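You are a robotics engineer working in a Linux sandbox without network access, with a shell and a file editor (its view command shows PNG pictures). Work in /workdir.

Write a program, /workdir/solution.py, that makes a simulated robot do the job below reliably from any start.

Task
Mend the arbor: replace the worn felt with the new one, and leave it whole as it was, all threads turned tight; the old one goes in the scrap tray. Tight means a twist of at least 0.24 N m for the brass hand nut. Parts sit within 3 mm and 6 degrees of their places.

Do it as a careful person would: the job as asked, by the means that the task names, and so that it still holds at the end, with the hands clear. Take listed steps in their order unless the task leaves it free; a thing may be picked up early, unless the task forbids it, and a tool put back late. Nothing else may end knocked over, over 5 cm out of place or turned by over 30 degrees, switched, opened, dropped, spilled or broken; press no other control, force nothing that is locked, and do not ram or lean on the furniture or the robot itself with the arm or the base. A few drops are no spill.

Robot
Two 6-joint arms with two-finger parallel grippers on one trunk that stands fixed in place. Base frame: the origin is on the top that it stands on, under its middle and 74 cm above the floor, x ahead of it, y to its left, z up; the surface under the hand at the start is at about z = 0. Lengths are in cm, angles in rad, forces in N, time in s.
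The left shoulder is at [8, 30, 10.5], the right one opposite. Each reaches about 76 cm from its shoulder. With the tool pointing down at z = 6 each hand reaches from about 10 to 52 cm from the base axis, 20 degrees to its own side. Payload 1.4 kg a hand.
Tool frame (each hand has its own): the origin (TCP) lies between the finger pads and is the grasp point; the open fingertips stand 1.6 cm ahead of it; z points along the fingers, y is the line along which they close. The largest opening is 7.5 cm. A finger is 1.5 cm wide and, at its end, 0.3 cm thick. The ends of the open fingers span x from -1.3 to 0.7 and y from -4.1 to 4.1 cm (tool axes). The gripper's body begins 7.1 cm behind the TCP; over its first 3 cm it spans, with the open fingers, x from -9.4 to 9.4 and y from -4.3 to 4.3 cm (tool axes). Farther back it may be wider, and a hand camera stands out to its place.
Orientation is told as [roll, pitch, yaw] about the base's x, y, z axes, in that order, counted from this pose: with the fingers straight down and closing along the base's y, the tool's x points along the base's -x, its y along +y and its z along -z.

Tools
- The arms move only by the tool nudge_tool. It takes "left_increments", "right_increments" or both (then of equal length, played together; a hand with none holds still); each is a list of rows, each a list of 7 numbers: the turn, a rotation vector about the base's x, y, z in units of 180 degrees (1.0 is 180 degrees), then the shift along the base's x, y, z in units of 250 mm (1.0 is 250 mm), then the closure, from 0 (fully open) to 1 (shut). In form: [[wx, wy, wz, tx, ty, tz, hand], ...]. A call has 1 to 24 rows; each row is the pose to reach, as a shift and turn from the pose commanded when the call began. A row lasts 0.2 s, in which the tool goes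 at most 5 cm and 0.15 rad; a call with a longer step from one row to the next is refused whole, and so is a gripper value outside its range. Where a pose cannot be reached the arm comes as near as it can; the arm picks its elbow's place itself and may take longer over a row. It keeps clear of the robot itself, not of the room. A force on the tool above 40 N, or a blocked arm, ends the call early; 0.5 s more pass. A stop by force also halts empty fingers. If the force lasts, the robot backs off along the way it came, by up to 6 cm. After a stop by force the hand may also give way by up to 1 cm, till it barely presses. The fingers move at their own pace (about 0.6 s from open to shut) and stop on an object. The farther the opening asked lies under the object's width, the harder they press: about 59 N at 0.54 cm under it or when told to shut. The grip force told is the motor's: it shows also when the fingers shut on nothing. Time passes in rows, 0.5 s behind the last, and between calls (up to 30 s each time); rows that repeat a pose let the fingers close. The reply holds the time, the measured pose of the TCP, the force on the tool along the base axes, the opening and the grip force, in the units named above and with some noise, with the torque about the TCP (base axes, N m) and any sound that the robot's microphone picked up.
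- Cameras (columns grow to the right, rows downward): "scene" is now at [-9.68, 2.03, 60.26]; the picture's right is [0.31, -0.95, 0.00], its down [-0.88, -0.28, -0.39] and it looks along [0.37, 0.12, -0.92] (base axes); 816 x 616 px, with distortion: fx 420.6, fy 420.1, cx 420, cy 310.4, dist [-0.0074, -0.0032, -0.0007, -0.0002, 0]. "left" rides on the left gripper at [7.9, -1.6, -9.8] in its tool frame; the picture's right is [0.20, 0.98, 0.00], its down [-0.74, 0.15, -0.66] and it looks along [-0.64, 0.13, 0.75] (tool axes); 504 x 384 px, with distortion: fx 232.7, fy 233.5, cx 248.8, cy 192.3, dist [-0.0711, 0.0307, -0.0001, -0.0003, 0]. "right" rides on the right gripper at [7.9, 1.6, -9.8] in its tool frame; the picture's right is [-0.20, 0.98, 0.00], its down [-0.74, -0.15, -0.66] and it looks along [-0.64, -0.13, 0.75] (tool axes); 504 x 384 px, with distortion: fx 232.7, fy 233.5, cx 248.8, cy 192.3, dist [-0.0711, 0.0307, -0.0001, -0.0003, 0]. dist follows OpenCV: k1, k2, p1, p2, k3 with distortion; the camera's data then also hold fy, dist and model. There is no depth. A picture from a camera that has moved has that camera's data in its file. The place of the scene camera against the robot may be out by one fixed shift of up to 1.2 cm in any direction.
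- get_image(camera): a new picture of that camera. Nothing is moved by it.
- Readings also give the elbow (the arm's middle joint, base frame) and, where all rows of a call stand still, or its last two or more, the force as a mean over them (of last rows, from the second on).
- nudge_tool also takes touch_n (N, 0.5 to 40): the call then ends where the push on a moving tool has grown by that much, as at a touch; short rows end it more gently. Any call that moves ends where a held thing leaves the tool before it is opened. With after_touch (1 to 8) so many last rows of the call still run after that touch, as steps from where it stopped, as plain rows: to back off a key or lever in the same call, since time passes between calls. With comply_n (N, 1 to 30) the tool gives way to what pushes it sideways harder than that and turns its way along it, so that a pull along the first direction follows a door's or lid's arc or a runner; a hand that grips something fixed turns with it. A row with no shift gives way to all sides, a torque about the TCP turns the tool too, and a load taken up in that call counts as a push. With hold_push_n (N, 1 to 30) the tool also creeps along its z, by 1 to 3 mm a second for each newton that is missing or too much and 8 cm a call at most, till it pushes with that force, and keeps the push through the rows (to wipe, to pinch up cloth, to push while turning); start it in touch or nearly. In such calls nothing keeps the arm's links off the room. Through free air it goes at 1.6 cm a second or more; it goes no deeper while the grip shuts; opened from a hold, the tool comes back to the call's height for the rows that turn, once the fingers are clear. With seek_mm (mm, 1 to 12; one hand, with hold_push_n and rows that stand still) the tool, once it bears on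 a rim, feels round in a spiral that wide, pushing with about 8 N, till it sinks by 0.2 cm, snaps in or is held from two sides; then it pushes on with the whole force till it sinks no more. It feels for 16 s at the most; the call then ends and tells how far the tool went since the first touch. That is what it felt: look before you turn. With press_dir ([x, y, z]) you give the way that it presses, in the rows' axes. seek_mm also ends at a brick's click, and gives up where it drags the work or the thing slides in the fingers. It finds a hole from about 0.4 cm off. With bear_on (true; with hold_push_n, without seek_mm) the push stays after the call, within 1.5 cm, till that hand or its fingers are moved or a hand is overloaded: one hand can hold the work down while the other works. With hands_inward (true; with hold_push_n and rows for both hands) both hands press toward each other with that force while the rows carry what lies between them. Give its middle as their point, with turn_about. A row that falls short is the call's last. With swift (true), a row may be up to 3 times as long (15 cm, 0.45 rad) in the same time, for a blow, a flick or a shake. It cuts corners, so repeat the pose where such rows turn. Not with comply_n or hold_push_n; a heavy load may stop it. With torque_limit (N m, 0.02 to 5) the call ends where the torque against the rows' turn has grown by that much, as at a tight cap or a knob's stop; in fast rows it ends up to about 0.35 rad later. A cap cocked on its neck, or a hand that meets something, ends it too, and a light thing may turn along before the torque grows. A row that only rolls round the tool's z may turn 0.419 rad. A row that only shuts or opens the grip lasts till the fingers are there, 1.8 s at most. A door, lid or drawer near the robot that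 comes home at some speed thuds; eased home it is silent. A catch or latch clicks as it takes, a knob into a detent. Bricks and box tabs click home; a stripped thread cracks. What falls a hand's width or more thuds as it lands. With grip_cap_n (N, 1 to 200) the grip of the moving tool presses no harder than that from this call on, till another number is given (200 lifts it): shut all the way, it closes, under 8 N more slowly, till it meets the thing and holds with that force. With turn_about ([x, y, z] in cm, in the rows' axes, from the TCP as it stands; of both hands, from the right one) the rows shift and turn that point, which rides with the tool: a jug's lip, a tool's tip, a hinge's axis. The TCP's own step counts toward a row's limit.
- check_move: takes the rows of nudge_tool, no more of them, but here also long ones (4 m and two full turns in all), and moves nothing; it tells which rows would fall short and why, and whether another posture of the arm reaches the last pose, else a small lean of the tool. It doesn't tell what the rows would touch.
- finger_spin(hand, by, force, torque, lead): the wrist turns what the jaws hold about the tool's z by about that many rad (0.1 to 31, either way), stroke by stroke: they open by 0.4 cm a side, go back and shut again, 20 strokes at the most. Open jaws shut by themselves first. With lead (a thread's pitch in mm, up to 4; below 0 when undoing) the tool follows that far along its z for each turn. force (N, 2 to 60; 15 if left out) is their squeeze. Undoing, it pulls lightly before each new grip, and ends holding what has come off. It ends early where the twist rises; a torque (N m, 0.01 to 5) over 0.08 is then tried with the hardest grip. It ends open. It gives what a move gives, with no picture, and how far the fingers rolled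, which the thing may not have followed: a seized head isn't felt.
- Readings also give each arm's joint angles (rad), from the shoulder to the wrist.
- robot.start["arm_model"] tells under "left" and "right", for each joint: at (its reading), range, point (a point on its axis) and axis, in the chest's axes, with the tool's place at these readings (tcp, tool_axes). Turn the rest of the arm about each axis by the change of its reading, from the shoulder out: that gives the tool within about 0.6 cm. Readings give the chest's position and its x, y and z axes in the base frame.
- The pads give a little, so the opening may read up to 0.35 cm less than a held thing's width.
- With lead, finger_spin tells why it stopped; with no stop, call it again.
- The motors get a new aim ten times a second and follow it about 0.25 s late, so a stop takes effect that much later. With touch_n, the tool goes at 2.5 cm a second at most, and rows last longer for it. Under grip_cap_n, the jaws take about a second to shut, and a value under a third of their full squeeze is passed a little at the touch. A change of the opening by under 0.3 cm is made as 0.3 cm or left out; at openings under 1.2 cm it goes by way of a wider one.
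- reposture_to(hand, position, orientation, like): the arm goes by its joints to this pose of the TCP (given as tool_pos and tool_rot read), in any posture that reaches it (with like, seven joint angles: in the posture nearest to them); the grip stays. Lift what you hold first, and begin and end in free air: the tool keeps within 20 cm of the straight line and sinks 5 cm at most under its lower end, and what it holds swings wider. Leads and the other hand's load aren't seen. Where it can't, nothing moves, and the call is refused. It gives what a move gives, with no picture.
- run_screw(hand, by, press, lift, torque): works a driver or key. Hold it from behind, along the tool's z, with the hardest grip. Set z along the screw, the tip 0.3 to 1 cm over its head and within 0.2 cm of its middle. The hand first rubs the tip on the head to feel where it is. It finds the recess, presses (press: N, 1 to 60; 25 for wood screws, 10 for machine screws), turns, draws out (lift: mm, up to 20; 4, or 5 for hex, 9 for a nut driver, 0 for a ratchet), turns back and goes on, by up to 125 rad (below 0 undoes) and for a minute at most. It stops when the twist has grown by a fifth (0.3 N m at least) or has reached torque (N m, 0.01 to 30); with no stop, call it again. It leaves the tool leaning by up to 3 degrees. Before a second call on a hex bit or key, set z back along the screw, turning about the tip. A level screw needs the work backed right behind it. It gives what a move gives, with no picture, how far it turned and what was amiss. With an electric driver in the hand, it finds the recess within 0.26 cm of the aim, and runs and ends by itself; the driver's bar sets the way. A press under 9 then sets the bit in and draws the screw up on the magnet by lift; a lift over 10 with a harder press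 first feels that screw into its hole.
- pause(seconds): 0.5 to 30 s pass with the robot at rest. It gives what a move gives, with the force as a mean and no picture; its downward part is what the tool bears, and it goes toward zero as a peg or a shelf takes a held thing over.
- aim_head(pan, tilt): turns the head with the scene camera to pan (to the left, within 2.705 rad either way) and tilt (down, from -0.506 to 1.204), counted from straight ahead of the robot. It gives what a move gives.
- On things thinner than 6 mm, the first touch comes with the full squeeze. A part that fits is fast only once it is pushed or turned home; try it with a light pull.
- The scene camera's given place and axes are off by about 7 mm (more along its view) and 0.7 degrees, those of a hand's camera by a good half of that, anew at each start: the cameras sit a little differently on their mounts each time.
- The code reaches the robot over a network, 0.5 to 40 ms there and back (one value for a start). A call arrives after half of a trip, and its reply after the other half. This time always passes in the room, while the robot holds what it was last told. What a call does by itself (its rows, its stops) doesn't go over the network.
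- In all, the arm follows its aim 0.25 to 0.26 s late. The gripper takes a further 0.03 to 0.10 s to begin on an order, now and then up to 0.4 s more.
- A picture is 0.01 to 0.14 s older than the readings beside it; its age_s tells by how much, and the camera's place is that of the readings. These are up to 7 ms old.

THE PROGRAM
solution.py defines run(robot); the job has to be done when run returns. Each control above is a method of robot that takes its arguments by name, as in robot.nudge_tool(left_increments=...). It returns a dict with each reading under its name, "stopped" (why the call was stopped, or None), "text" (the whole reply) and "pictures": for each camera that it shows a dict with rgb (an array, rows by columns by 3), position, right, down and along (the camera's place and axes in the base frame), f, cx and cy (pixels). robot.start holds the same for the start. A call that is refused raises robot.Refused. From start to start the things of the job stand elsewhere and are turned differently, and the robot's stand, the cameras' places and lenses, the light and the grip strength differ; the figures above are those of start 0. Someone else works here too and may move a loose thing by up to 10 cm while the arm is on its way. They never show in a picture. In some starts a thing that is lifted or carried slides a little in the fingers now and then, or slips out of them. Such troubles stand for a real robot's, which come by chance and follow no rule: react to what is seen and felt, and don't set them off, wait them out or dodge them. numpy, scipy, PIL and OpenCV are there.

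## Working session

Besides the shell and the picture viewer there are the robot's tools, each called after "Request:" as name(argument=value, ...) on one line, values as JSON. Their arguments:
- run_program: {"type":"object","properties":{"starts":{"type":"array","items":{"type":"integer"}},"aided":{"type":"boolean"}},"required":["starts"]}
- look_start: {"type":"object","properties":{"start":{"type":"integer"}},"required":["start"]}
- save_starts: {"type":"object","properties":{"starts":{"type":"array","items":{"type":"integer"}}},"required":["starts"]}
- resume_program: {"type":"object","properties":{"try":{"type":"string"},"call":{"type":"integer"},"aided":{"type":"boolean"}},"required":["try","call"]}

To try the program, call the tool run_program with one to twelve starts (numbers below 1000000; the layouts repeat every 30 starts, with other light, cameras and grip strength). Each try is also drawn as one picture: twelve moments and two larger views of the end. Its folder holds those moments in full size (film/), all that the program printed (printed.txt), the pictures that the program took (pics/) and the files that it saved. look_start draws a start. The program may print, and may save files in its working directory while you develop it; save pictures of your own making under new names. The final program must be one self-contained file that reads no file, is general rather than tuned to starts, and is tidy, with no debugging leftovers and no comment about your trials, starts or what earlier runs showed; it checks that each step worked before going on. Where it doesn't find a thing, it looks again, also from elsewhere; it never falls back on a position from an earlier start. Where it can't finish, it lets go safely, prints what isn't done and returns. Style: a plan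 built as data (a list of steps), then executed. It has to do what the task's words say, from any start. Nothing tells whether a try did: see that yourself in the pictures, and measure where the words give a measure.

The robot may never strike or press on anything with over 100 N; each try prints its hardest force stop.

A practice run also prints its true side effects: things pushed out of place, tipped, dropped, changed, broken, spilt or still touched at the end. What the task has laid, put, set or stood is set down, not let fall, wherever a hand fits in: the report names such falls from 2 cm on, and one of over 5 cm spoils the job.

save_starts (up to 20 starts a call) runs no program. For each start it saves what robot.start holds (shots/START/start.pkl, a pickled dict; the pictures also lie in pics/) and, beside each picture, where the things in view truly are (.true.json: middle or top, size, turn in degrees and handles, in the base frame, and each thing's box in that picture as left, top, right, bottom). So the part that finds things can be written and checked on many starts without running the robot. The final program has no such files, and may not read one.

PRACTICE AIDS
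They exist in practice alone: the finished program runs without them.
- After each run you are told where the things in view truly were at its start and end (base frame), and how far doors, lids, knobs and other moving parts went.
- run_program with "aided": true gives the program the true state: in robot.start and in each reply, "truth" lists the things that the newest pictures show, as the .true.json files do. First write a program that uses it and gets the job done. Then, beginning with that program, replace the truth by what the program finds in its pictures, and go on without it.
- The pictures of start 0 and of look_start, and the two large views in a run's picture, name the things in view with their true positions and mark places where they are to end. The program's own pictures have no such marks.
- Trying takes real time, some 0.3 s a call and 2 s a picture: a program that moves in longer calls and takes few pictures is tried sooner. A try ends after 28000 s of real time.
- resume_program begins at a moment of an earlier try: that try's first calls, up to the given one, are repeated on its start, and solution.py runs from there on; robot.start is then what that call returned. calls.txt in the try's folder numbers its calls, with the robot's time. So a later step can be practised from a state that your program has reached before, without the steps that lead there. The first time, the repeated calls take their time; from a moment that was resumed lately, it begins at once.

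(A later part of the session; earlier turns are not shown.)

```bash
cd /workdir; sed -n 1,300p src/50_job.py
```

```text
# ---------------------------------------------------------------- the job

GRIP_X = -0.15
SOFT_GRIP, FIRM_GRIP, HARDEST_GRIP = 8, 50, 200
HOVER = 16.8
REACH = 46.
PICKING_LEANS = np.array([0, -0.35, 0.35, -0.7, 0.7])
LEAN_LIMIT = 0.7
TOPPLE = 0.9  # a part that is let go with less tilt than this falls flat
STROKE = 3.2
THREAD_START = 13.05
SEAT_TOLERANCE = 0.33
ENTRY_OFFSETS = (0, 0), (0.17, 0), (-0.17, 0), (0, 0.17), (0, -0.17)
ENTRY_WAY = [np.array([radius * np.cos(0.9 * k), radius * np.sin(0.9 * k), -depth]) for k, (radius, depth) in
             enumerate(zip(np.interp(range(24), [3, 11, 18, 23], [0, 0.5, 0.5, 0]), np.interp(range(24), [-1, 3, 23], [0, 0.6, 0.95])))]
RUNNING_TORQUE = 0.2
# Torque (N m as read, with the wrist's friction), how far the hand bears down, how far it may turn.
TWISTS = (0.6, 0.16, 0.6), (0.68, 0., 0.1), (-0.42, 0., 0.08)


def grasp_of(part, depth=None, tilt=0.):
    """A part's top face in the tool frame, with the fingertips so far down its side."""
    square = Pose(np.array([GRIP_X, 0, FINGER_REACH - (depth or part.grip_depth)]), TOOL_DOWN)
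    return square.moved(0, tilt * SIDEWAYS, middle_of(part, square))


def apart(a, b):
    return np.linalg.norm((np.asarray(a) - b)[..., :2], axis=-1)


def nearness(stations, other):
    return 2 * np.exp(-(Router.apart(stations, other) / 2.5) ** 2)


class Job:
    """What is known of the bench, and the things that the hand can do there."""

    def __init__(self, robot):
        self.robot, self.hand = robot, Hand(robot)
        self.shoulder = self.hand.chain.points[0] * [1, 1, 0]
        self.arbor = self.tray = self.leaflet = None
        self.scene_shift = np.zeros(3)
        self.stack = {part: part.seat + part.height for part in (WORN_FELT, FLANGE, NUT)}
        self.loose, self.cluttered, self.tried = {}, [], []
        self.held = self.grasp = None

    # ------------------------------------------------------------ looking

    def overview(self):
        """A view from the head. The foot of its mast, which is the base frame's origin, shows how the camera's place is off."""
        view = View(self.robot.get_image(camera='scene')['pictures']['scene'])
        origin = upright([0, 0, 0])
        foot = view.fit(mast_outline, origin, spread(1.5, 0.002, height=0.5), view.slid(mast_outline, origin, 22)[0])
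        if foot.support > 0.55:
            self.scene_shift = foot.pose.p * [-1, -1, 0]
        view.pose = view.pose.moved(self.scene_shift)
        view.mat = view.commonest_tint(grid((0, 28), (-20, 28), 0.7))
        return view

    def cover_known(self, view):
        """Leave out what the leaflet, the arbor and the held part hide."""
        view.cover(view.in_field(self.leaflet(leaflet_face())))
        view.cover(self.arbor(np.vstack([circle(0, 0, z, COLLAR_RADIUS, 12)[:, :3] for z in (2, NEW_FELT.seat)])))
        for part, top in self.stack.items():
            cover_part(view, part, self.arbor @ upright(top * UP))
        return self.cover_held(view)

    def cover_held(self, view):
        if self.held:
            cover_part(view, self.held, self.hand.tool @ self.grasp)
        return view

    def overviews(self):
        """Views from the head, turned one way after another."""
        yield self.overview()
        pan, tilt = self.robot.start['head pan, tilt']
        for turn, lift in ((-0.35, 0), (0.35, 0), (0, 0.2), (0, 0)):
            self.robot.aim_head(pan=pan + turn, tilt=tilt - lift)
            yield self.overview()

    def survey(self):
        for view in self.overviews():
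            found = [find(view, looks, BENCH) for looks in (arbor_looks(self.stack), TRAY_LOOKS, LEAFLET_LOOKS)]
            if all(found):
                self.arbor, self.tray, self.leaflet = map(levelled, found)
                self.spot(NEW_FELT, self.cover_known(view), BENCH)
                return
        raise Trouble('the arbor, the tray or the leaflet is not in sight')

    def free_places(self):
        """Places on the mat, and how far each is from the nearest thing, the bench's edge or the end of the arm's reach."""
        places = grid(*BENCH, 1.)
        room = [distance(solid, places) for solid in self.solids()] + [apart(places, place) for place in self.cluttered]
        room = np.min([*room, places[:, 0] - BENCH[0][0], REACH - apart(places, self.shoulder)], 0)
        return places[room > 3], room[room > 3]

    def spot(self, part, view, area):
        """Note how a loose part lies, if it shows in this area."""
        found = find_part(view, part, area, [pose.p for other, pose in self.loose.items() if other is not part])
        if found:
            self.loose[part] = found
        return bool(found)

    def spot_tray(self, view, area):
        found = find(view, TRAY_LOOKS, area)
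        if found:
            self.tray = levelled(found)
        return bool(found)

    def views(self):
        """Views of the bench from one place after another."""
        yield self.hand.look()
        yield self.overview()
        for place in (self.hand.tool.p, self.arbor.p, (self.arbor.p + self.shoulder) / 2 + [6, 3, 0], self.tray.p):
            for roll in (0, 1.5, -1.5):
                if any(self.try_travel([*place[:2], height, roll]) for height in (HOVER, 13, 10)):
                    yield self.hand.look()
            yield self.overview()
        yield from self.overviews()

    def locate(self, part):
        """Look for a part, unless it is known where it is."""
        if part is self.held or part in self.stack or part in self.loose:
            return
        if apart(self.hand.tool.p, self.arbor.p) < 3 and self.on_spindle(part):
            return
        if not (any(self.spot(part, self.cover_known(view), BENCH) for view in self.views()) or self.on_spindle(part)):
            raise Trouble(f'the {part.name} is nowhere to be seen')

    def on_spindle(self, part):
        """Look whether a part has come to rest on the spindle."""
        self.travel([*self.arbor.p[:2], HOVER + 0.3, 0])
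        return bool(self.gauge(part, np.arange(part.seat, SPINDLE_TOP + 0.3, 0.3) + part.height))

    def confirm(self, part, view):
        """Make sure that a loose part lies where it should; if not, it counts as lost."""
        if not self.spot(part, view, around(self.loose.pop(part).p, 2.5)):
            raise Trouble(f'the {part.name} is not where it should be')

    def check_bench(self, view, place, without=None):
        """Make sure that no loose part has been moved to near this place."""
        for part, known in list(self.loose.items()):
            if part not in (WORN_FELT, without) and self.spot(part, view, around(place, 9)) and apart(self.loose[part].p, known.p) > 2:
                raise Trouble(f'the {part.name} has been moved')

    def calibrate(self):
        """Learn where the camera sits on the hand, and how the arm's readings are off, from above the arbor."""
        hand = self.hand
        hand.open()
        toward_shoulder = self.shoulder - self.arbor.p
        self.travel([*self.arbor.p[:2] + 4 * toward_shoulder[:2] / np.linalg.norm(toward_shoulder), HOVER, 0])
        fit = fit_camera_mount(hand.picture(), hand.told_mount, hand.gap)
        if fit.support < 0.6:
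            raise Trouble('the fingers do not show clearly')
        hand.mount = fit.pose
        view = hand.look()
        hand.mat = view.mat = view.commonest_tint(self.free_places()[0])
        plate = arbor_looks(self.stack)._replace(yaws=[heading(self.arbor.R[:, 0])])
        fits = [fit_arbor_afresh(view, self.stack, guess) for guess, _ in likely_places(view, plate, around(self.arbor.p, 5))]
        fit = max(fits, key=lambda fit: fit.support, default=None)
        if fit is None or fit.support < 0.6:
            raise Trouble('the hand does not see the arbor')
        hand.learn(self.arbor @ fit.pose.inverse @ hand.tool)
        for roll in (1.4, -1.4):
            self.travel([*self.arbor.p[:2], HOVER, roll])
            self.sight_arbor(hand.look(), SPINDLE_TOP + 1)

    def sight_arbor(self, view, below=NEW_FELT.seat + 0.1):
        """The arbor's pose as the hand sees it from where it is, by its edges below this height."""
        hand, outline = self.hand, arbor_outline(self.stack, high=below)
        start = self.cover_held(view).slid(outline, self.arbor, 5)[0]
        fit = view.fit(outline, self.arbor, spread(0.15, 0.006), start, hand.tool.p)
        if fit.support < 0.55:
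            raise Trouble('the arbor does not look as it should')
        true_tool = self.arbor @ fit.pose.inverse @ hand.tool
        if not self.held:
            hand.learn(true_tool)
        return hand.tool @ true_tool.inverse @ self.arbor

    def gauge(self, part, tops):
        """See how high the topmost part sits on the spindle, near one of these heights. Returns the arbor's pose, or None."""
        view = self.hand.look()
        arbor = self.sight_arbor(view)
        view, rim = view.from_pose(self.hand.tool @ self.hand.mount), circle(0, 0, -RIM_BEVEL, part.radius, 64)
        fits = [view.fit(lambda eye: rim, arbor @ upright(top * UP), spread(0.05, 0.01, height=0.3), reaches=(5, 4, 3, 2, 2)) for top in tops]
        fit = max(fits, key=lambda fit: fit.support)
        if fit.support < 0.48:
            return None
        self.stack[part] = arbor.inverse(fit.pose.p)[2]
        return arbor

    def regauge(self, part):
        """The same for a part that should be there; if it is not, it counts as lost."""
        arbor = self.gauge(part, self.stack[part] + np.array([0, -0.3, 0.3]))
        if not arbor:
            del self.stack[part]
            raise Trouble(f'the {part.name} does not show in its place on the spindle')
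        return arbor

    def check_grasp(self):
        """See how the held part lies in the fingers; returns the view."""
        hand, part = self.hand, self.held
        if hand.gap < 1.6 * part.radius:
            raise Slip(f'the {part.name} is no longer in the fingers')
        view = hand.look()
        local = View(view.picture, hand.mount)
        cover_hand(local, upright([0, 0, 0]), hand.gap)
        outline = part_outline(part, min(1, (hand.gap + 0.15) / (2 * part.radius)) if part.soft else 1)

        def fit_near(guess, radius, tilt):
            return local.fit(outline, guess, [0.4, 0.02, 0.3, 0.003, tilt, 0.003], local.slid(outline, guess, radius)[0])
        fit = fit_near(self.grasp, 6, 0.08)
        if fit.support < 0.65:
            guesses = [self.grasp.moved([0, 0, sag], [0, tilt, 0]) for sag in (0, 0.5) for tilt in (-0.3, -0.15, 0, 0.15, 0.3)]
            fit = max(fit, *(fit_near(guess, 20, 0.08) for guess in guesses), key=lambda fit: fit.support)
        if fit.support < 0.45:
            raise Askew(f'the {part.name} lies askew in the fingers')
        if np.linalg.norm(self.grasp.way_to(fit.pose)[1]) < 0.05:
            fit = fit_near(Pose(fit.pose.p, self.grasp.R), 2, 0.003)
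        self.grasp = fit.pose
        return view

    # ------------------------------------------------------------ getting about

    @property
    def roll(self):
        return self.router().station(self.hand.tool)[3]

    @property
    def slant(self):
        return tilt_in(np.eye(3), self.grasp.R[:, 2])

    def solids(self, without=None):
        x, y, z = TRAY
        board = self.leaflet.moved(0, LEAFLET_LEAN * self.leaflet.R[:, 1])
        solids = [box(self.arbor, [0, 0, BOLT_TOP / 2], [*PLATE[:2], BOLT_TOP / 2]), Solid(upright(self.shoulder), *ARM_FOOT),
                  box(board, [0.3, 0, 0], [1.1, LEAFLET_HALF_WIDTH + 0.3, LEAFLET_LENGTH]),
                  box(board, [8, 0, 0], [8, LEAFLET_STRUT_HALF_WIDTH, LEAFLET_LENGTH]), BEYOND_BENCH]
        for side in (-1, 1):
            solids += [box(self.tray, [side * x, 0, z / 2], [0.4, y, z / 2]), box(self.tray, [0, side * y, z / 2], [x, 0.4, z / 2])]
        solids += [post([0, 0], *step) for step in MAST[1:]] + [post(self.shoulder, *step) for step in SHOULDER]
        solids += [post(self.arbor.p, *step) for step in ((3, 2.6), (NEW_FELT.seat, COLLAR_RADIUS), (SPINDLE_TOP, 1.5))]
        solids += [post(self.arbor.p, top, part.radius) for part, top in self.stack.items()]
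        return solids + [post(middle_of(part, pose), rims_of(part, pose)[:, 2].max(), part.radius)
                         for part, pose in self.loose.items() if part is not without]

    def router(self, gap=None, without=None):
        shape = hand_shape(self.hand.gap if gap is None else gap)
        if self.held:
            shape = np.vstack([shape, rims_of(self.held, self.grasp, (0.5, 1))])
        return Router(self.hand, shape, self.solids(without))

    def try_travel(self, station):
        way = self.router().route(np.r_[station, 0.])
        if way:
            self.hand.go(*way, pace=3.2)
        return bool(way)

    def travel(self, station):
        if not self.try_travel(station):
            raise Trouble('there is no clear way')

    def come_above(self, stations, router, merit):
        """Go to above the best of these low stations to which the hand can come straight down; returns its number."""
        above = stations.copy()
        above[:, 2] = np.maximum(TRAVEL_HEIGHTS[0], stations[:, 2] + 4.2)
        room = np.min([router.clearance(stations + share * (above - stations)) for share in np.linspace(0, 1, 4)], 0)
        usable = (room > 0.1) & (router.points(stations)[..., 2].min(1) > -0.1) & router.reachable(stations) & router.reachable(above)
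        merit = np.where(usable, merit + np.minimum(room, 2.5) + 2 * np.minimum(room, 0.6) - 0.3 * np.abs(stations[:, 3]), -np.inf)
        for _ in range(min(12, usable.sum())):
            best = merit.argmax()
            way = self.router().route(above[best])
            if way and self.hand.can_follow(way + router.poses(stations[[best]])):
                self.hand.go(*way, pace=3.2)
                return best
            merit -= nearness(stations, stations[best])
            merit[best] = -np.inf
        raise OutOfReach('the hand cannot get down there')

    def tool_for(self, place, lever, axes):
        """The tool pose that puts this point of the tool frame at the place, with these axes as far as the wrist allows."""
        axes = self.hand.nearest(Pose(place - axes @ lever, axes)).R
        return Pose(place - axes @ lever, axes)

    def on_axis(self, arbor, underside, part, grasp, roll):
        """The tool pose that has a grasped part upright on the arbor's axis, with its underside at this height."""
        axes = pointing_down(self.hand.chain.bearing(self.arbor.p) + roll)
        axes = rotation(np.cross(axes @ grasp.R[:, 2], UP)) @ axes
        return arbor @ self.arbor.inverse @ self.tool_for(self.arbor(underside * UP), grasp(-part.height * UP), axes)

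    def steer(self, aim, tolerance, tries=4):
        """Look and move until the tool is where aim() wants it."""
        for _ in range(tries):
            goal = aim()
            shift, turn = self.hand.tool.way_to(goal)
            if np.linalg.norm(shift * [1, 1, 0.6]) < tolerance and np.linalg.norm(turn[:2]) < 0.015:
                break
            self.hand.go(goal, pace=1., dither=True)
```

```bash
cd /workdir; sed -n 300,600p src/50_job.py
```

```text
            self.hand.go(goal, pace=1., dither=True)
            if self.hand.force[2] > 12:
                raise Trouble('the hand has met something')
        return goal

    def rise_to(self, height, pace=1.):
        if self.hand.tool.p[2] < height - 0.3:
            self.hand.rise(height - self.hand.tool.p[2], pace=pace)

    # ------------------------------------------------------------ taking and laying down

    def grip(self, part, depth=None, axis=UP, force=None):
        self.hand.shut(force or (SOFT_GRIP if part.soft else FIRM_GRIP))
        if not 0.8 < self.hand.gap / (2 * part.radius) < 1.04:
            raise Trouble(f'the fingers did not close on the {part.name}')
        self.held, self.grasp = part, grasp_of(part, depth, tilt_in(self.hand.tool.R, axis))

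    def let_go(self):
        self.hand.open(2 * self.held.radius + 1.3)
        self.held = self.grasp = None

    def fetch(self, part):
        self.locate(part)
        if part in self.loose:
            self.pick_up(part)
        elif part in self.stack:
            self.unscrew() if part is NUT else self.take_off(part)
        if abs(self.slant) > 0.17:
            raise Askew(f'the {part.name} lies slanted in the fingers')

    def lift_off(self):
        del self.stack[self.held]
        self.rise_to(HOVER, 0.8)
        self.check_grasp()

    def take_off(self, part):
        hand, grasp = self.hand, grasp_of(part)
        hand.open()
        self.travel([*self.arbor.p[:2], HOVER, 0])
        self.steer(lambda: self.on_axis(self.sight_arbor(hand.look()), self.stack[part] - part.height, part, grasp, 0), 0.1)
        self.grip(part)
        self.lift_off()

    def come_to_pick(self, part):
        """Go to above a loose part, turned so that the fingers can close across it; returns the station and the depth."""
        router, lying = self.router(without=part), self.loose[part]
        rolls, leans, depths = np.array(list(product(np.linspace(-ROLL_LIMIT, ROLL_LIMIT, 39), PICKING_LEANS, {part.grip_depth, 0.8}))).T
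        stations = np.c_[np.tile(middle_of(part, lying), (len(rolls), 1)), rolls, leans]
        axes = router.axes(stations)
        stations[:, :3] -= np.einsum('nij,nj->ni', axes, [middle_of(part, grasp_of(part, depth)) for depth in depths])
        skew, slant = np.abs(axes[:, :, 1] @ lying.R[:, 2]), np.abs(tilt_in(axes, lying.R[:, 2]))
        merit = depths - 5 * np.abs(leans) - 8 * np.maximum(0, slant - LEAN_LIMIT - TOPPLE) - 8 * skew
        merit -= sum(nearness(stations, other) for other in self.tried)
        square = np.flatnonzero(skew < 0.3)
        best = square[self.come_above(stations[square], router, merit[square])]
        self.tried.append(stations[best])
        return stations[best], depths[best]

    def pick_up(self, part):
        hand = self.hand
        hand.open(2 * part.radius + 1.7)
        station, depth = self.come_to_pick(part)
        axes, height = self.router().axes(station[None])[0], hand.tool.p[2]

        def aim(above):
            view = self.cover_known(hand.look())
            self.check_bench(view, station, part)
            self.confirm(part, view)
            if abs(axes[:, 1] @ self.loose[part].R[:, 2]) > 0.4:
                raise Trouble(f'the {part.name} lies otherwise than it seemed')
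            return self.tool_for(middle_of(part, self.loose[part]) + above * UP, middle_of(part, grasp_of(part, depth)), axes)
        clear = rims_of(part, self.loose[part])[:, 2].max() + FINGER_REACH + 0.5 - station[2]
        hand.go(self.steer(lambda: aim(clear), 0.15).moved(-clear * UP), pace=0.6)
        hand.go(aim(0), pace=0.6)
        self.grip(part, depth, self.loose[part].R[:, 2])
        del self.loose[part]
        self.rise_to(height)
        self.check_grasp()

    def come_over(self, places, floor, merit=0.):
        """Carry the held part to above the best of these places, as upright as can be; returns that place."""
        lean = np.clip(-self.slant, -LEAN_LIMIT, LEAN_LIMIT)
        height = floor - (rims_of(self.held, self.grasp) @ pointing_down(0., lean).T)[:, 2].min()
        rolls = np.linspace(-1.6, 1.6, 9)
        stations = np.array([[*place[:2], height, roll, lean] for place in places for roll in rolls])
        best = self.come_above(stations, self.router(OPENING), np.repeat(merit + np.zeros(len(places)), len(rolls)))
        return np.array([*stations[best, :2], floor])

    def set_down(self, place):
        hand, part, height = self.hand, self.held, self.hand.tool.p[2]
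        axes = pointing_down(heading(-hand.tool.R[:, 0]), np.clip(-self.slant, -LEAN_LIMIT, LEAN_LIMIT))
        goal = self.tool_for(place, middle_of(part, self.grasp), axes)
        goal = goal.moved((place[2] - rims_of(part, goal @ self.grasp)[:, 2].min()) * UP)
        hand.go(goal.moved(UP), pace=1.5)
        hand.go(goal.moved(-0.15 * UP), pace=0.3)
        self.loose[part] = goal @ self.grasp
        self.let_go()
        self.rise_to(height, 1.5)
        self.confirm(part, self.cover_known(hand.look()))

    def bare_place(self):
        """Carry the held part to above a bare and roomy place on the mat; returns that place."""
        patch = np.vstack([circle(0, 0, 0, radius, 8 * radius)[:, :3] for radius in (1, 2, 3)])
        for _ in range(4):
            places, room = self.free_places()
            merit = np.minimum(room, 7) - 0.3 * apart(places, self.arbor.p)
            best = np.argsort(-merit)[:120:3]
            place = self.come_over(places[best], 0., merit[best])
            view = self.cover_known(self.check_grasp())
            if view.share(view.likeness(MAT), (place + patch)[None])[0] > 0.8:
                return place
            self.check_bench(view, place)
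            self.cluttered.append(place)
        raise Trouble('there is no bare place on the mat')

    def lay_aside(self, part):
        self.fetch(part)
        self.set_down(self.bare_place())

    def in_tray(self, part):
        return part in self.loose and np.all(np.abs(self.tray.inverse(self.loose[part].p)[:2]) < TRAY[:2] - part.radius / 2)

    def scrap(self, part):
        try:
            self.fetch(part)
        except OutOfReach:
            if self.in_tray(part):
                return
            raise
        place = self.come_over([self.tray.p], TRAY_FLOOR)
        if not self.spot_tray(self.cover_known(self.check_grasp()), around(place, 2.5)):
            any(self.spot_tray(self.cover_known(view), BENCH) for view in self.views())
            raise Trouble('the tray is not where it was')
        self.set_down(self.tray(TRAY_FLOOR * UP))

    # ------------------------------------------------------------ the spindle

    def aim_over_spindle(self, underside, roll):
        arbor = self.sight_arbor(self.check_grasp())
        return self.on_axis(arbor, underside, self.held, self.grasp, roll)

    def enter_spindle(self, roll):
        """Bring the held part's hole onto the spindle's end, circling with a light push as it comes down."""
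        hand = self.hand
        self.travel([*self.arbor.p[:2], HOVER + 0.3, roll])
        for offset in ENTRY_OFFSETS:
            self.steer(lambda: self.aim_over_spindle(SPINDLE_TOP + 0.35, roll) @ upright([*offset, 0]), 0.08, 5)
            start = hand.tool
            hand.go(*(start.moved(way) for way in ENTRY_WAY))
            if hand.tool.way_to(self.aim_over_spindle(SPINDLE_TOP - 0.18, roll))[0][2] > 0:
                return
            hand.rise(1., pace=0.4)
        raise Askew(f'the {self.held.name} does not go onto the spindle')

    def is_seated(self, part):
        return part in self.stack and abs(self.stack[part] - part.height - part.seat) < SEAT_TOLERANCE

    def slip_on(self, part):
        self.fetch(part)
        self.enter_spindle(0)
        self.hand.go(self.on_axis(self.arbor, part.seat - 0.1, part, self.grasp, 0), pace=0.4)
        self.let_go()
        self.stack[part] = part.seat + part.height
        self.rise_to(self.stack[part] + 3.5, 1.5)
        self.regauge(part)
        if not self.is_seated(part):
            raise Trouble(f'the {part.name} is not on its seat')
        self.stack[part] = part.seat + part.height
        self.rise_to(HOVER, 1.5)

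    # ------------------------------------------------------------ the thread

    def turn_nut(self, angle, sink=0., step=0.14, **options):
        """Turn the held nut about its axis, following the thread. Returns why it stopped early."""
        start = self.hand.tool
        hub = start(self.grasp.p)
        poses = [start.moved((share * angle * THREAD_PITCH / (2 * np.pi) - sink) * UP, share * angle * UP, hub)
                 for share in np.linspace(0, 1, 1 + int(np.ceil(abs(angle) / step)))[1:]]
        stopped = self.hand.follow(poses, **options)
        turned = wrap(start.way_to(self.hand.tool)[1][2] - angle / 2) + angle / 2
        self.stack[NUT] = max(NUT.seat + NUT.height, self.stack[NUT] + turned * THREAD_PITCH / (2 * np.pi))
        return stopped

    def regrip_nut(self, roll, force=FIRM_GRIP):
        hand, grasp = self.hand, grasp_of(NUT)
        if self.held:
            self.let_go()
        if apart(hand.tool.p, self.arbor.p) < 0.6 and hand.tool.p[2] < self.stack[NUT] + FINGER_REACH:
            rolls = np.linspace(self.roll, roll, 2 + int(abs(roll - self.roll) / 0.143))[1:]
            hand.go(*(self.on_axis(self.arbor, self.stack[NUT] - NUT.height, NUT, grasp, between) for between in rolls))
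        else:
            hand.open()
            self.travel([*self.arbor.p[:2], HOVER + 0.3, roll])
        for _ in range(3):
            arbor = self.regauge(NUT)
            goal = self.on_axis(arbor, self.stack[NUT] - NUT.height, NUT, grasp, roll)
            miss = np.linalg.norm(goal.p - hand.tool.p)
            if miss > 0.12:
                hand.go(goal, pace=1.)
            if miss < 0.5:
                break
        self.grip(NUT, force=force)

    def nut_comes_off(self):
        """Pull lightly; the hand goes back if the nut stays."""
        hand, start = self.hand, self.hand.tool
        hand.rise(0.6, pace=0.2)
        if hand.tool.p[2] - start.p[2] > 0.35:
            return True
        hand.rise(-0.6, pace=0.3)
        return False

    def unscrew(self):
        for _ in range(24):
            self.regrip_nut(-STROKE / 2)
            self.turn_nut(STROKE)
            if self.stack[NUT] - NUT.height > THREAD_START - 0.15 and self.nut_comes_off():
                return self.lift_off()
        raise Trouble('the nut does not come off')

    def screw_on(self, part):
        self.locate(part)
        if part not in self.stack:
            self.fetch(part)
            self.enter_spindle(STROKE / 2)
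            self.stack[part] = THREAD_START + part.height
            self.turn_nut(-STROKE)
            if self.nut_comes_off():
                self.lift_off()
                raise Trouble('the thread has not taken')
        for _ in range(24):
            self.regrip_nut(STROKE / 2)
            last = self.is_seated(part)
            if self.turn_nut(-STROKE, 0.1, 0.05 if last else 0.14, torque_limit=RUNNING_TORQUE) and last:
                return
        raise Trouble('the nut does not run down to its seat')

    def twist_nut(self, roll, torque, sink, play):
        """Take the nut anew and turn it by small steps until it bears this torque (below 0: undoing).

        Returns whether it did so within the play, and the roll at which the fingers then lay.
        """
        hand, sense = self.hand, np.sign(torque)
        self.regrip_nut(roll, HARDEST_GRIP)
        start = self.roll
        if sink:
            hand.rise(-sink)
        for _ in range(40):
            if hand.moment[2] / torque > 1 or abs(self.roll - start) > play:
                break
            self.turn_nut(-sense * (0.04 if sink and hand.moment[2] < RUNNING_TORQUE else 0.02))
        stood, roll = hand.moment[2] / torque > 1, self.roll
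        self.let_go()
        return stood, roll

    def tighten(self, part):
        """Draw the nut up while bearing down on the felt, then prove it both ways with no load."""
        if not self.is_seated(part):
            self.screw_on(part)
        roll, passed = 1.2, 0
        for _ in range(20):
            stood, roll = self.twist_nut(roll if roll > -1 else 1.2, *TWISTS[passed])
            passed = passed + 1 if stood else 0
            if passed == len(TWISTS):
                return
        raise Trouble('the nut does not get tight')

    # ------------------------------------------------------------ ending and mending

    def withdraw(self):
        self.hand.open()
        self.rise_to(HOVER + 0.5)

    def recover(self, trouble):
        """Come back to a state from which a step can be tried again."""
        hand, part = self.hand, self.held
        if part and (part in self.stack or hand.gap < 1.6 * part.radius or isinstance(trouble, Slip)):
            self.let_go()
        if not self.held:
            hand.open()
        if self.arbor:
            self.rise_to(HOVER + 0.3 if apart(hand.tool.p, self.arbor.p) < 3 else TRAVEL_HEIGHTS[0])
        if self.held and isinstance(trouble, Askew):
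            self.set_down(self.bare_place())

    def give_up(self):
        """Lay down what the hand holds, and take the hand away from it."""
        for _ in range(3):
            with suppress(Trouble, self.robot.Refused):
                return self.recover(Askew())
```

```bash
cd /workdir; ls dev; cat dev/build.sh dev/wrap.py dev/edit.py dev/resume.sh dev/exp.sh dev/xlib.py dev/gather.py dev/vset.py /tmp/b2.py; ls runs | tail -30
```

```text
a1.py
a2.py
a3.py
a4.py
a5.py
a6.py
a7.py
a8.py
a9.py
arborfit.py
base.py
build.sh
cam.py
collect.py
e1.py
e2.py
e3.py
e4.py
e5.py
e6.py
e7.py
e8.py
edit.py
exp.sh
fingerfit.py
fingers.pkl
fit.py
gather.py
geo.py
kin.py
offs.py
replay.py
resume.sh
sheet.py
sweep.pkl
sweep.py
t2.py
tight.py
tools.py
turns.py
vset.py
wrap.py
x1.py
x1b.py
x2.py
x3.py
x4.py
x6.py
x7.py
xlib.py
#!/bin/bash
# build.sh [experiment]: sources (+ experiment) + wrapper -> solution.py ; build.sh final: sources only
cd /workdir
if [ "$1" = final ]; then cat src/*.py > solution.py; elif [ -n "$1" ]; then cat src/[1-5]*.py dev/$1.py dev/wrap.py > solution.py; else cat src/*.py dev/wrap.py > solution.py; fi
python3 -m py_compile solution.py && wc -l solution.py; rm -rf __pycache__


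# ======== development wrapper
import pickle, time, traceback, sys
np.set_printoptions(precision=2, suppress=True, linewidth=200)
LOG, TRACE, TRUTH = [], [], {}
RESUME = None
UNDO = False
DROPS, DROP_RATE = 0, 0.025
def say(*a):
    TRACE.append(' '.join(str(x) for x in a))
class Logged:
    def __init__(s, robot):
        s.robot, s.start, s.Refused = robot, robot.start, robot.Refused
        s.old = pickle.load(open(RESUME[0], 'rb'))[:RESUME[1] + 1] if RESUME else []
        if s.old: s.start = s.old[0][2]
        LOG.append(('start', {}, s.start))
    def maybe_drop(s, kw):
        job, rows = JOBS[0] if JOBS else None, kw['left_increments']
        if 'rng' not in vars(s): s.rng, s.drops = np.random.default_rng(), 0
        if job and job.held and job.held not in job.stack and s.drops < DROPS and rows[-1][6] == 1 and len(rows) > 1 and job.hand.tool.p[2] > 2:
            hits = np.flatnonzero(s.rng.random(len(rows)) < DROP_RATE * (0.3 if np.linalg.norm(rows[-1][3:6]) < 0.08 else 1))
            if len(hits):
                k = hits[0]; s.drops += 1
                new = [list(r) for r in rows[:k + 3]]
                for r in new[k:]: r[6] = max(0, 1 - (job.hand.gap + 1.2) / 7.5)
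                r = s.robot.nudge_tool(left_increments=new)
                r = s.robot.pause(seconds=1.); r['text'] += '\nDROPPED: the held thing left the tool'; r['stopped'] = 'left the tool'
                return r
        return s.robot.nudge_tool(**kw)
    def __getattr__(s, name):
        def call(**kw):
            if len(LOG) < len(s.old):
                assert s.old[len(LOG)][0] == name, (len(LOG), name, s.old[len(LOG)][0]); r = s.old[len(LOG)][2]
            else: r = s.maybe_drop(kw) if name == 'nudge_tool' else getattr(s.robot, name)(**kw)
            LOG.append((name, kw, r))
            for t in r.get('truth', []): TRUTH[t['name']] = t
            if name == 'nudge_tool':
                rows = kw['left_increments']; e = np.array(rows[-1])
                extra = [l for l in r['text'].split('\n') if not l.startswith(('right', 'left_', 'chest', 'head', 't:', 'left joints'))]
                say(' ' * DEPTH[0], '#%d' % (len(LOG) - 1), 't%.0f' % r['t'], 'n%d' % len(rows), 'd', e[3:6] * 25, 'w%.2f' % (e[2] * np.pi), '->', np.array(r['left_tool_pos']), 'yaw%.3f' % r['left_tool_rot'][2], 'F', r['left_force'], 'Mz', r['left_moment'][2], 'gap', r['left_finger_gap'], *extra)
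            elif name == 'get_image':
                tr = [(t['name'][:5], t['centre'], t['tilt']) for t in r.get('truth', []) if t['name'] in ('brass hand nut', 'steel flange', 'worn felt', 'new felt')]
                if tr != LAST[0]: say(' ' * DEPTH[0], '#%d' % (len(LOG) - 1), 'pic', kw['camera'], [t for t in tr if t not in LAST[0]])
                else: say(' ' * DEPTH[0], '#%d' % (len(LOG) - 1), 'pic', kw['camera'])
                LAST[0] = tr
            elif name == 'check_move' and 'short' in r['text']: say(' ' * DEPTH[0], 'check', r['text'][:130])
            return r
        return call
DEPTH, LAST, FITS = [0], [[]], []
def brief(x):
    if isinstance(x, Part): return x.name
    if isinstance(x, Pose): return '%s tilt%s' % (x.p, np.degrees(x.R[:2, 2]).round(1))
    if isinstance(x, (tuple, list)) and len(x) < 5: return '(' + ','.join(brief(y) for y in x) + ')'
    if isinstance(x, np.ndarray): return str(x) if x.size < 7 else 'array'
    if isinstance(x, float): return '%.2f' % x
    return str(x) if isinstance(x, (int, str, bool, np.bool_, type(None))) else '.'
def traced(cls, name, quiet):
    f = getattr(cls, name)
    def g(self, *a, **k):
        if not quiet: say(' ' * DEPTH[0] + name, *map(brief, a))
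        DEPTH[0] += 1; n = len(FITS)
        try: r = f(self, *a, **k)
        except Trouble as e:
            if not getattr(e, 'said', 0): say(' ' * DEPTH[0], 'TROUBLE in', name, e, FITS[n:][-3:]); e.said = 1
            raise
        finally: DEPTH[0] -= 1
        if name == 'check_grasp': say(' ' * DEPTH[0] + ' grasp', brief(self.grasp), FITS[n:][-3:])
        elif name == 'sight_arbor': say(' ' * DEPTH[0] + ' arbor', brief(self.arbor.inverse @ r), FITS[n:][-3:], 'tool', self.hand.tool.p)
        elif name == 'gauge': say(' ' * DEPTH[0] + ' gauge %.2f' % self.stack.get(a[0], -1), max(FITS[n + 1:]), 'of', len(FITS) - n - 1)
        elif r is not None and name != 'steer': say(' ' * DEPTH[0] + name, '=', brief(r))
        return r
    setattr(cls, name, g)
for _n, _f in list(vars(Job).items()):
    if type(_f).__name__ == 'function' and _n not in ('__init__', 'solids', 'router', 'tool_for', 'on_axis', 'cover_known', 'overviews', 'spot_tray', 'confirm', 'in_tray', 'is_seated', 'regauge', 'locate', 'bare_place', 'overview', 'aim_over_spindle', 'cover_held', 'views', 'try_travel', 'rise_to', 'spot', 'check_bench', 'free_places', 'fetch'):
        traced(Job, _n, _n in ('check_grasp', 'sight_arbor', 'steer', 'gauge', 'let_go', 'grip'))
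JOBS = []
_init = Job.__init__
def _noted_init(self, r): _init(self, r); JOBS.append(self)
Job.__init__ = _noted_init
_fit = View.fit
def _logged_fit(self, outline, *a, **k):
    r = _fit(self, outline, *a, **k); FITS.append((round(r.support, 2), r.count)); SHOWN.append((len(LOG) - 1, self, outline, r)) if KEEP else None
    return r
View.fit = _logged_fit; SHOWN, KEEP = [], False
_find = find
def find(*a, **k):
    n = len(FITS); r = _find(*a, **k)
    if len(FITS) > n: say(' ' * DEPTH[0] + ' find', [c for c, v in globals().items() if v is a[1].colour][0], brief(r), FITS[n:])
    return r
_run = run
def run(robot):
    t = time.time()
    try:
        _run(Logged(robot))
        if UNDO and JOBS[0].is_seated(NUT) and NEW_FELT in JOBS[0].stack:
            job = JOBS[0]; say('UNDO TEST'); job.robot.pause(seconds=5); job.regrip_nut(job.roll, HARDEST_GRIP); ms = []; fz = []
            for _ in range(14):
                job.turn_nut(0.02); ms.append(job.hand.moment[2]); fz.append(job.hand.force[2])
                if len(ms) > 3 and ms[-1] > min(ms) + 0.15: break
            print('undo', min(ms), ms[-1], len(ms), 'Fz %.0f' % np.mean(fz[:4]), 'nut', TRUTH.get('brass hand nut', {}).get('yaw'), 'twists', sum(l.lstrip().startswith('twist_nut =') for l in TRACE)); job.let_go(); job.withdraw()
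    except Exception: say(traceback.format_exc()); print(traceback.format_exc()[-200:])
    finally:
        if not KEEP:
            pickle.dump(LOG, open('log.pkl', 'wb')); open('trace.txt', 'w').write('\n'.join(TRACE) + '\n')
        print('calls', len(LOG), 'real', round(time.time() - t), 'cpu', round(time.process_time()), 'troubles', [l.strip()[:90] for l in TRACE if 'TROUBLE' in l][:6])
import re
s=None; path=None
def edit(p):
    global s,path
    save(); path='/workdir/'+p; s=open(path).read()
def save():
    if path: open(path,'w').write(s)
def sub(a,b):
    global s
    assert s.count(a)==1,(a,s.count(a))
    s=s.replace(a,b)
def method(name,new):
    global s
    m=re.search(r'    def %s\(.*?(?=\n    def |\n    @|\n    # ---|\n\n\S|\Z)'%name,s,re.S)
    assert m,name
    tail='\n' if s[m.end()-1]=='\n' else ''
    s=s[:m.start()]+new.strip('\n')+tail+s[m.end():]
#!/bin/bash
# resume.sh RUN CALL : make the built solution replay that run's log up to the call
cd /workdir; d=$(ls -d runs/$1* | tail -1)
sed -i "s#^RESUME = None#RESUME = ('/workdir/$d/log.pkl', $2)#" solution.py; grep -n "^$2 " $d/calls.txt; tail -1 $d/calls.txt
#!/bin/bash
# exp.sh RUN CALL FILE : that run's own program + experiment, resumed at the call
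cd /workdir; d=$(ls -d runs/$1* | tail -1)
python3 - "$d" "$2" "$3" <<'PY'
import sys
d,call,f=sys.argv[1:]
s=open(d+'/solution.py').read(); i=s.index('# ======== development wrapper')
w=open('dev/wrap.py').read().replace('RESUME = None',"RESUME = ('/workdir/%s/log.pkl', %s)"%(d,call)).replace('UNDO = True','UNDO = False')
open('solution.py','w').write(s[:i]+open('dev/xlib.py').read()+open(f).read()+w)
PY
python3 -m py_compile solution.py; rm -rf __pycache__; grep "^$2 " $d/calls.txt

def yaw_truth(job):
    job.hand.picture(); return [TRUTH[k]['yaw'] for k in ('brass hand nut', 'steel flange')]
def probe(job, sign, limit, load=(0, 0, 0), roll=0.3, force=200, steps=14, step=0.02, open_first=False):
    hand = job.hand
    job.regrip_nut(roll, force); gap = hand.gap
    if np.any(load): hand.go(hand.tool.moved(np.array(load, float)), pace=0.3)
    F = hand.force; y0 = hand.tool; ms = []
    for _ in range(steps):
        job.turn_nut(sign * step); ms.append(hand.moment[2])
        if -sign * hand.moment[2] > limit: break
    turned = y0.way_to(hand.tool)[1][2]
    if open_first: job.let_go()
    if np.any(load): hand.go(hand.tool.moved(-np.array(load, float)), pace=0.3)
    if not open_first: job.let_go()
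    print('undo ' if sign > 0 else 'tight', load, 'r%.1f' % roll, 'gap', gap, 'F', F.round(0), 'turned %.2f' % turned, ' '.join('%d' % round(abs(100 * m)) for m in ms[-16:]), yaw_truth(job))
    job.held, job.grasp = NUT, grasp_of(NUT)
    return abs(hand.moment[2]), ms
def prefix(robot, upto=None):
    job = Job(robot)
    for step in PLAN[:upto]: assert carry_out(job, *step)
    return job

def to_stop(job, limit):
    for _ in range(5):
        ms = probe(job, -1, limit, (0, 0, -1), steps=36, step=0.03, roll=0.6, open_first=True)[1]
        if len(ms) < 36: return
# gather views + truth from aided runs -> /tmp/views/RUN.pkl
import sys,os,pickle,glob
exec(open('/workdir/dev/replay.py').read())
name=sys.argv[1]
import numpy as np
files=sorted(glob.glob('/workdir/src/*.py'))
G=globals()
exec(compile(open(f'/workdir/runs/{name}/solution.py').read(),'sol','exec'),G); UNDO=False
KEEP=True; RESUME=(f'/workdir/runs/{name}/log.pkl',100000)
OUT=[]
def note(view,cam):
    job=JOBS[0]
    if view.mat is None or job.arbor is None or job.leaflet is None: return
    v=copy(view); v.open=view.open.copy(); job.cover_known(v)
    tr={t['name']:t for t in LOG[-1][2].get('truth',[])}
    OUT.append(dict(n=len(LOG)-1,cam=cam,picture=v.picture,pose=tuple(v.pose),mat=v.mat,open=np.packbits(v.open),truth=tr,arbor=tuple(job.arbor),held=job.held and job.held.name,loose={p.name:getattr(x,'p',x) for p,x in job.loose.items()}, tool=tuple(job.hand.tool)))
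_look=Hand.look
def look(self):
    v=_look(self); note(v,'left'); return v
Hand.look=look
_ov=Job.overview
def ov(self):
    v=_ov(self); note(v,'scene'); return v
Job.overview=ov
class End(BaseException): pass
class R:
    start=None; Refused=type('Refused',(Exception,),{})
    def __getattr__(s,n): raise End()
try: run(R())
except End: pass
os.makedirs('/tmp/views',exist_ok=True)
pickle.dump(OUT,open(f'/tmp/views/{name}.pkl','wb')); print(name,len(OUT))
import glob,pickle,sys,numpy as np
for f in sorted(glob.glob('/workdir/src/*.py')): exec(compile(open(f).read(),f,'exec'))
np.set_printoptions(precision=2,suppress=True,linewidth=200)
PARTS={p.name:p for p in (NUT,FLANGE,WORN_FELT,NEW_FELT)}
def cases(pattern='*'):
    for f in sorted(glob.glob(f'/tmp/views/{pattern}.pkl')):
        for d in pickle.load(open(f,'rb')):
            v=View(d['picture'],Pose(*d['pose']),d['mat']); v.open=np.unpackbits(d['open'])[:v.open.size].reshape(v.open.shape)
            T=Pose(*d['arbor'])
            yaw=(heading(T.R[:,0])+np.pi/2)%np.pi-np.pi/2
            to_mine=upright(T.p,yaw)@upright([-19,-7,0])
            lying={}
            for name,part in PARTS.items():
                t=d['truth'].get(name)
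                if t and t['centre'][2]<part.height/2+.6 and name!=d['held']: lying[part]=to_mine(np.array(t['centre'])+[0,0,part.height/2])
            yield f.split('/')[-1][:-4],d,v,lying
_s=open('/workdir/dev/tools.py').read(); exec(_s[_s.index('def zoom'):])
exec(open('/workdir/dev/vset.py').read())
import collections
S=collections.Counter(); k=0
for run_,d,v,lying in cases(sys.argv[1]):
    k+=1
    if d['cam']=='left' and k%3: continue
    for part in PARTS.values():
        f=find(v,looks_of(part),BENCH,part.height); top=lying.get(part)
        vis=top is not None and v.shows(v.pixel(upright(top)(circle(0,0,0,part.radius+.3,16)[:,:3]))).mean()>.9
        if f is None:
            if vis: print('miss',run_,d['n'],d['cam'],part.name,top); S['miss']+=1
            else: S['none']+=1
        elif top is not None and np.linalg.norm((f.p-top)[:2])<1.3: S['hit']+=1
        elif part.name in d['loose'] and np.linalg.norm((f.p-d['loose'][part.name])[:2])<1.5: S['hit']+=1
        else: print('FALSE',run_,d['n'],d['cam'],part.name,f.p,top,d['held']); S['false']+=1
print(S)
036_start18
036_start19
036_start2
036_start5
036_start6
037_start13
037_start14
037_start17
037_start19
037_start2
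037_start20
037_start21
037_start22
037_start23
037_start25
037_start28
037_start5
038_start22
039_start13
039_start17
039_start19
039_start20
039_start22
039_start23
039_start24
039_start26
039_start27
039_start29
039_start3
039_start8
```

```bash
cd /workdir; for r in 039_start17 039_start20 037_start17 037_start20 037_start14; do echo "== $r"; grep -n -i "left the tool" runs/$r/trace.txt | cut -c1-400; n=$(grep -n -i "left the tool" runs/$r/trace.txt | head -1 | cut -d: -f1); [ -n "$n" ] && sed -n "$((n-5)),$((n+8))p" runs/$r/trace.txt | cut -c1-260; done; grep -l -i "left the tool" runs/*/trace.txt
```

```text
== 039_start17
369:  #207 t344 n6 d [-0.04  0.03  5.84] w0.00 -> [16.99 19.97  7.72] yaw-0.157 F [-1.0, -0.2, -0.1] Mz 0.0 gap 0.0 stopped in row 6 (left hand): the held thing left the tool; the commanded pose is now the measured one
  #203 t339 n4 d [ 0.05  0.01 -1.96] w-0.00 -> [17.21 19.75  2.23] yaw-0.157 F [-0.2, -0.6, 1.1] Mz 0.01 gap 5.31
  #204 pic left
  find BRASS [16.93 20.16  1.78] tilt[-0.2 -0. ] [(0.89, 116)]
  #205 t340 n1 d [-0.05  0.06 -0.15] w-0.00 -> [17.22 19.79  2.05] yaw-0.157 F [0.4, 0.5, 1.4] Mz -0.03 gap 5.31
   #206 t342 n1 d [0. 0. 0.] w0.00 -> [17.18 19.8   2.01] yaw-0.160 F [1.0, -0.1, 1.5] Mz -0.02 gap 3.48
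  #207 t344 n6 d [-0.04  0.03  5.84] w0.00 -> [16.99 19.97  7.72] yaw-0.157 F [-1.0, -0.2, -0.1] Mz 0.0 gap 0.0 stopped in row 6 (left hand): the held thing left the tool; the commanded pose is now the measured one
  TROUBLE in pick_up the part slipped out of the fingers [(0.9, 117), (0.91, 117), (0.89, 116)]
recover .
   #208 t345 n1 d [0. 0. 0.] w0.00 -> [16.97 19.94  7.72] yaw-0.161 F [-0.5, -0.4, 0.3] Mz 0.0 gap 4.9
  #209 t346 n1 d [0. 0. 0.] w0.00 -> [16.98 19.96  7.72] yaw-0.159 F [0.4, 0.4, 0.8] Mz -0.01 gap 7.51
 #210 pic left [('brass', [18.1, 26.9, 1.0], 180)]
 find BRASS [17.94 27.07  1.16] tilt[0.2 0.2] [(0.74, 117), (0.17, 63)]
pick_up brass hand nut
  #211 t347 n1 d [0. 0. 0.] w0.00 -> [16.98 19.96  7.72] yaw-0.159 F [0.0, -0.4, 0.6] Mz 0.01 gap 5.31
== 039_start20
162:   #92 t186 n13 d [ 0.09 11.84 -9.41] w-0.42 -> [17.56 17.17 16.78] yaw0.799 F [0.3, -1.4, 1.9] Mz 0.08 gap 0.0 heard: thud stopped in row 6 (left hand): the held thing left the tool; the commanded pose is now the measured one
   #89 t183 n2 d [-0.01  0.01  1.27] w-0.00 -> [19.04  7.75 17.29] yaw0.532 F [-0.7, 0.9, -3.1] Mz -0.02 gap 3.5
    #90 pic left [('brass', [18.8, 7.2, 15.9], 0)]
   grasp [-0.09  0.01  0.27] tilt[0.1 0. ] [(0.92, 78), (0.92, 78)]
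come_over array 0.00 array
 come_above array . array
   #92 t186 n13 d [ 0.09 11.84 -9.41] w-0.42 -> [17.56 17.17 16.78] yaw0.799 F [0.3, -1.4, 1.9] Mz 0.08 gap 0.0 heard: thud stopped in row 6 (left hand): the held thing left the tool; the commanded pose is now the measured one
   TROUBLE in come_above the part slipped out of the fingers []
recover .
   #93 t187 n1 d [0. 0. 0.] w0.00 -> [17.56 17.17 16.79] yaw0.799 F [-0.3, 0.2, -0.2] Mz 0.01 gap 4.95
  #94 t188 n1 d [0. 0. 0.] w0.00 -> [17.55 17.16 16.79] yaw0.799 F [-0.3, 0.7, -0.1] Mz -0.02 gap 7.5
 #95 pic left [('brass', [13.4, 15.6, 1.0], 180)]
 find BRASS None [(0.56, 120), (0.28, 79), (0.26, 74), (0.3, 71)]
 #96 pic scene
 find BRASS [13.53 15.88  1.86] tilt[-0.1  0. ] [(0.68, 123)]
== 037_start17
220:   #125 t233 n10 d [ -4.11 -16.9   -9.27] w-0.29 -> [18.53 -4.78 12.69] yaw-1.405 F [-0.8, 1.8, -0.8] Mz -0.03 gap 3.74 stopped in row 8 (left hand): the held thing left the tool; the commanded pose is now the measured one
   #122 t230 n8 d [-0.03  0.05  6.06] w0.00 -> [18.91  6.53 16.94] yaw-1.080 F [-0.3, 1.6, -2.3] Mz -0.01 gap 5.71
    #123 pic left [('worn ', [18.9, 7.0, 15.7], 0)]
   grasp [-0.08 -0.   -0.19] tilt[ 0.1 -0. ] [(0.86, 87), (0.84, 87)]
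come_over ([15.2  -9.83  0.  ]) 0.40
 travel [15.2  -9.83  7.5   0.  ]
   #125 t233 n10 d [ -4.11 -16.9   -9.27] w-0.29 -> [18.53 -4.78 12.69] yaw-1.405 F [-0.8, 1.8, -0.8] Mz -0.03 gap 3.74 stopped in row 8 (left hand): the held thing left the tool; the commanded pose is now the measured one
   TROUBLE in travel the part slipped out of the fingers []
recover .
   #126 t234 n1 d [0. 0. 0.] w0.00 -> [18.55 -4.77 12.69] yaw-1.405 F [-0.3, -0.6, -0.1] Mz -0.01 gap 7.08
  #127 t235 n1 d [0. 0. 0.] w0.00 -> [18.53 -4.77 12.69] yaw-1.405 F [0.0, 0.9, 0.3] Mz -0.01 gap 7.48
 #128 pic left [('worn ', [24.6, -0.7, 1.9], 13)]
 find SOOT None [(0.37, 112), (0.08, 71), (0.2, 91), (0.13, 61)]
 #129 pic scene []
 find SOOT [24.87 -0.79  2.53] tilt[-0.  -0.1] [(0.63, 99), (0.25, 80), (0.15, 123), (0.22, 81)]
== 037_start20
322:   #187 t314 n21 d [18.27 -6.55 10.  ] w1.96 -> [ 6.04 15.43 10.38] yaw-2.595 F [-1.7, -1.9, 1.7] Mz -0.06 gap 2.33 stopped in row 5 (left hand): the held thing left the tool; the commanded pose is now the measured one
  #185 t312 n6 d [0.03 0.06 5.39] w-0.00 -> [ 1.06 14.2   7.42] yaw-3.012 F [0.9, 0.0, -1.7] Mz -0.02 gap 4.11
   #186 pic left [('steel', [0.6, 13.8, 5.6], 0)]
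  grasp [-0.08  0.    0.6 ] tilt[-0.1 -0. ] [(0.8, 87), (0.9, 87)]
enter_spindle 0
 travel (18.75,6.54,17.10,0)
   #187 t314 n21 d [18.27 -6.55 10.  ] w1.96 -> [ 6.04 15.43 10.38] yaw-2.595 F [-1.7, -1.9, 1.7] Mz -0.06 gap 2.33 stopped in row 5 (left hand): the held thing left the tool; the commanded pose is now the measured one
   TROUBLE in travel the part slipped out of the fingers []
recover .
   #188 t315 n1 d [0. 0. 0.] w0.00 -> [ 6.03 15.43 10.38] yaw-2.597 F [-0.9, 0.2, 0.4] Mz -0.01 gap 5.54
  #189 t316 n1 d [0. 0. 0.] w0.00 -> [ 6.03 15.43 10.38] yaw-2.597 F [0.5, 0.8, 0.0] Mz 0.01 gap 7.5
 #190 pic left [('steel', [4.1, 14.9, 0.6], 0)]
 find STEEL [ 3.99 14.4   1.02] tilt[ 0.1 -0. ] [(0.98, 84), (0.21, 63), (0.41, 37), (0.29, 48)]
pick_up steel flange
  #191 t317 n1 d [0. 0. 0.] w0.00 -> [ 6.03 15.43 10.38] yaw-2.597 F [0.4, -0.7, 0.1] Mz 0.0 gap 6.0
== 037_start14
279:  #168 t262 n4 d [-0.    0.02  3.47] w-0.00 -> [ 9.5  15.48  6.1 ] yaw-2.190 F [-0.4, 2.5, -3.0] Mz 0.02 gap 4.25 stopped in row 3 (left hand): the held thing left the tool; the commanded pose is now the measured one
  find BRASS None [(0.9, 30)]
  find STEEL None [(0.11, 74)]
  find CREAM [ 9.52 14.85  2.56] tilt[0.1 0.3] [(0.97, 116)]
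  #166 t259 n3 d [-0.04 -0.08 -1.79] w-0.00 -> [ 9.51 15.37  4.29] yaw-2.190 F [0.7, -0.1, 1.1] Mz -0.03 gap 7.51 left hand out of reach, approached as far as the arm can: row 1 (row 1: the arm would meet the robot's body; short by 0.6 cm and 0.0 rad)
   #167 t261 n1 d [0. 0. 0.] w0.00 -> [ 9.49 15.41  4.22] yaw-2.194 F [0.5, 0.5, -0.4] Mz -0.01 gap 5.25
  #168 t262 n4 d [-0.    0.02  3.47] w-0.00 -> [ 9.5  15.48  6.1 ] yaw-2.190 F [-0.4, 2.5, -3.0] Mz 0.02 gap 4.25 stopped in row 3 (left hand): the held thing left the tool; the commanded pose is now the measured one
  TROUBLE in pick_up the part slipped out of the fingers [(0.9, 30), (0.11, 74), (0.97, 116)]
recover .
   #169 t263 n1 d [0. 0. 0.] w0.00 -> [ 9.52 15.5   6.13] yaw-2.189 F [0.7, -0.2, 0.4] Mz 0.0 gap 7.14
  #170 t264 n1 d [0. 0. 0.] w0.00 -> [ 9.52 15.5   6.13] yaw-2.189 F [0.6, -0.5, 0.4] Mz 0.02 gap 7.51
  #171 t264 n2 d [-0.    0.01  1.56] w-0.00 -> [ 9.5  15.48  7.57] yaw-2.189 F [0.5, 0.9, -2.3] Mz 0.0 gap 7.51
 #172 pic left [('new f', [9.4, 15.0, 1.3], 0)]
 find CREAM [ 9.46 15.01  2.53] tilt[-0.1  0.1] [(0.97, 117), (0.25, 96)]
pick_up new felt
runs/023_start2/trace.txt
runs/024_start2/trace.txt
runs/037_start14/trace.txt
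runs/037_start17/trace.txt
runs/037_start20/trace.txt
runs/039_start17/trace.txt
runs/039_start20/trace.txt
```

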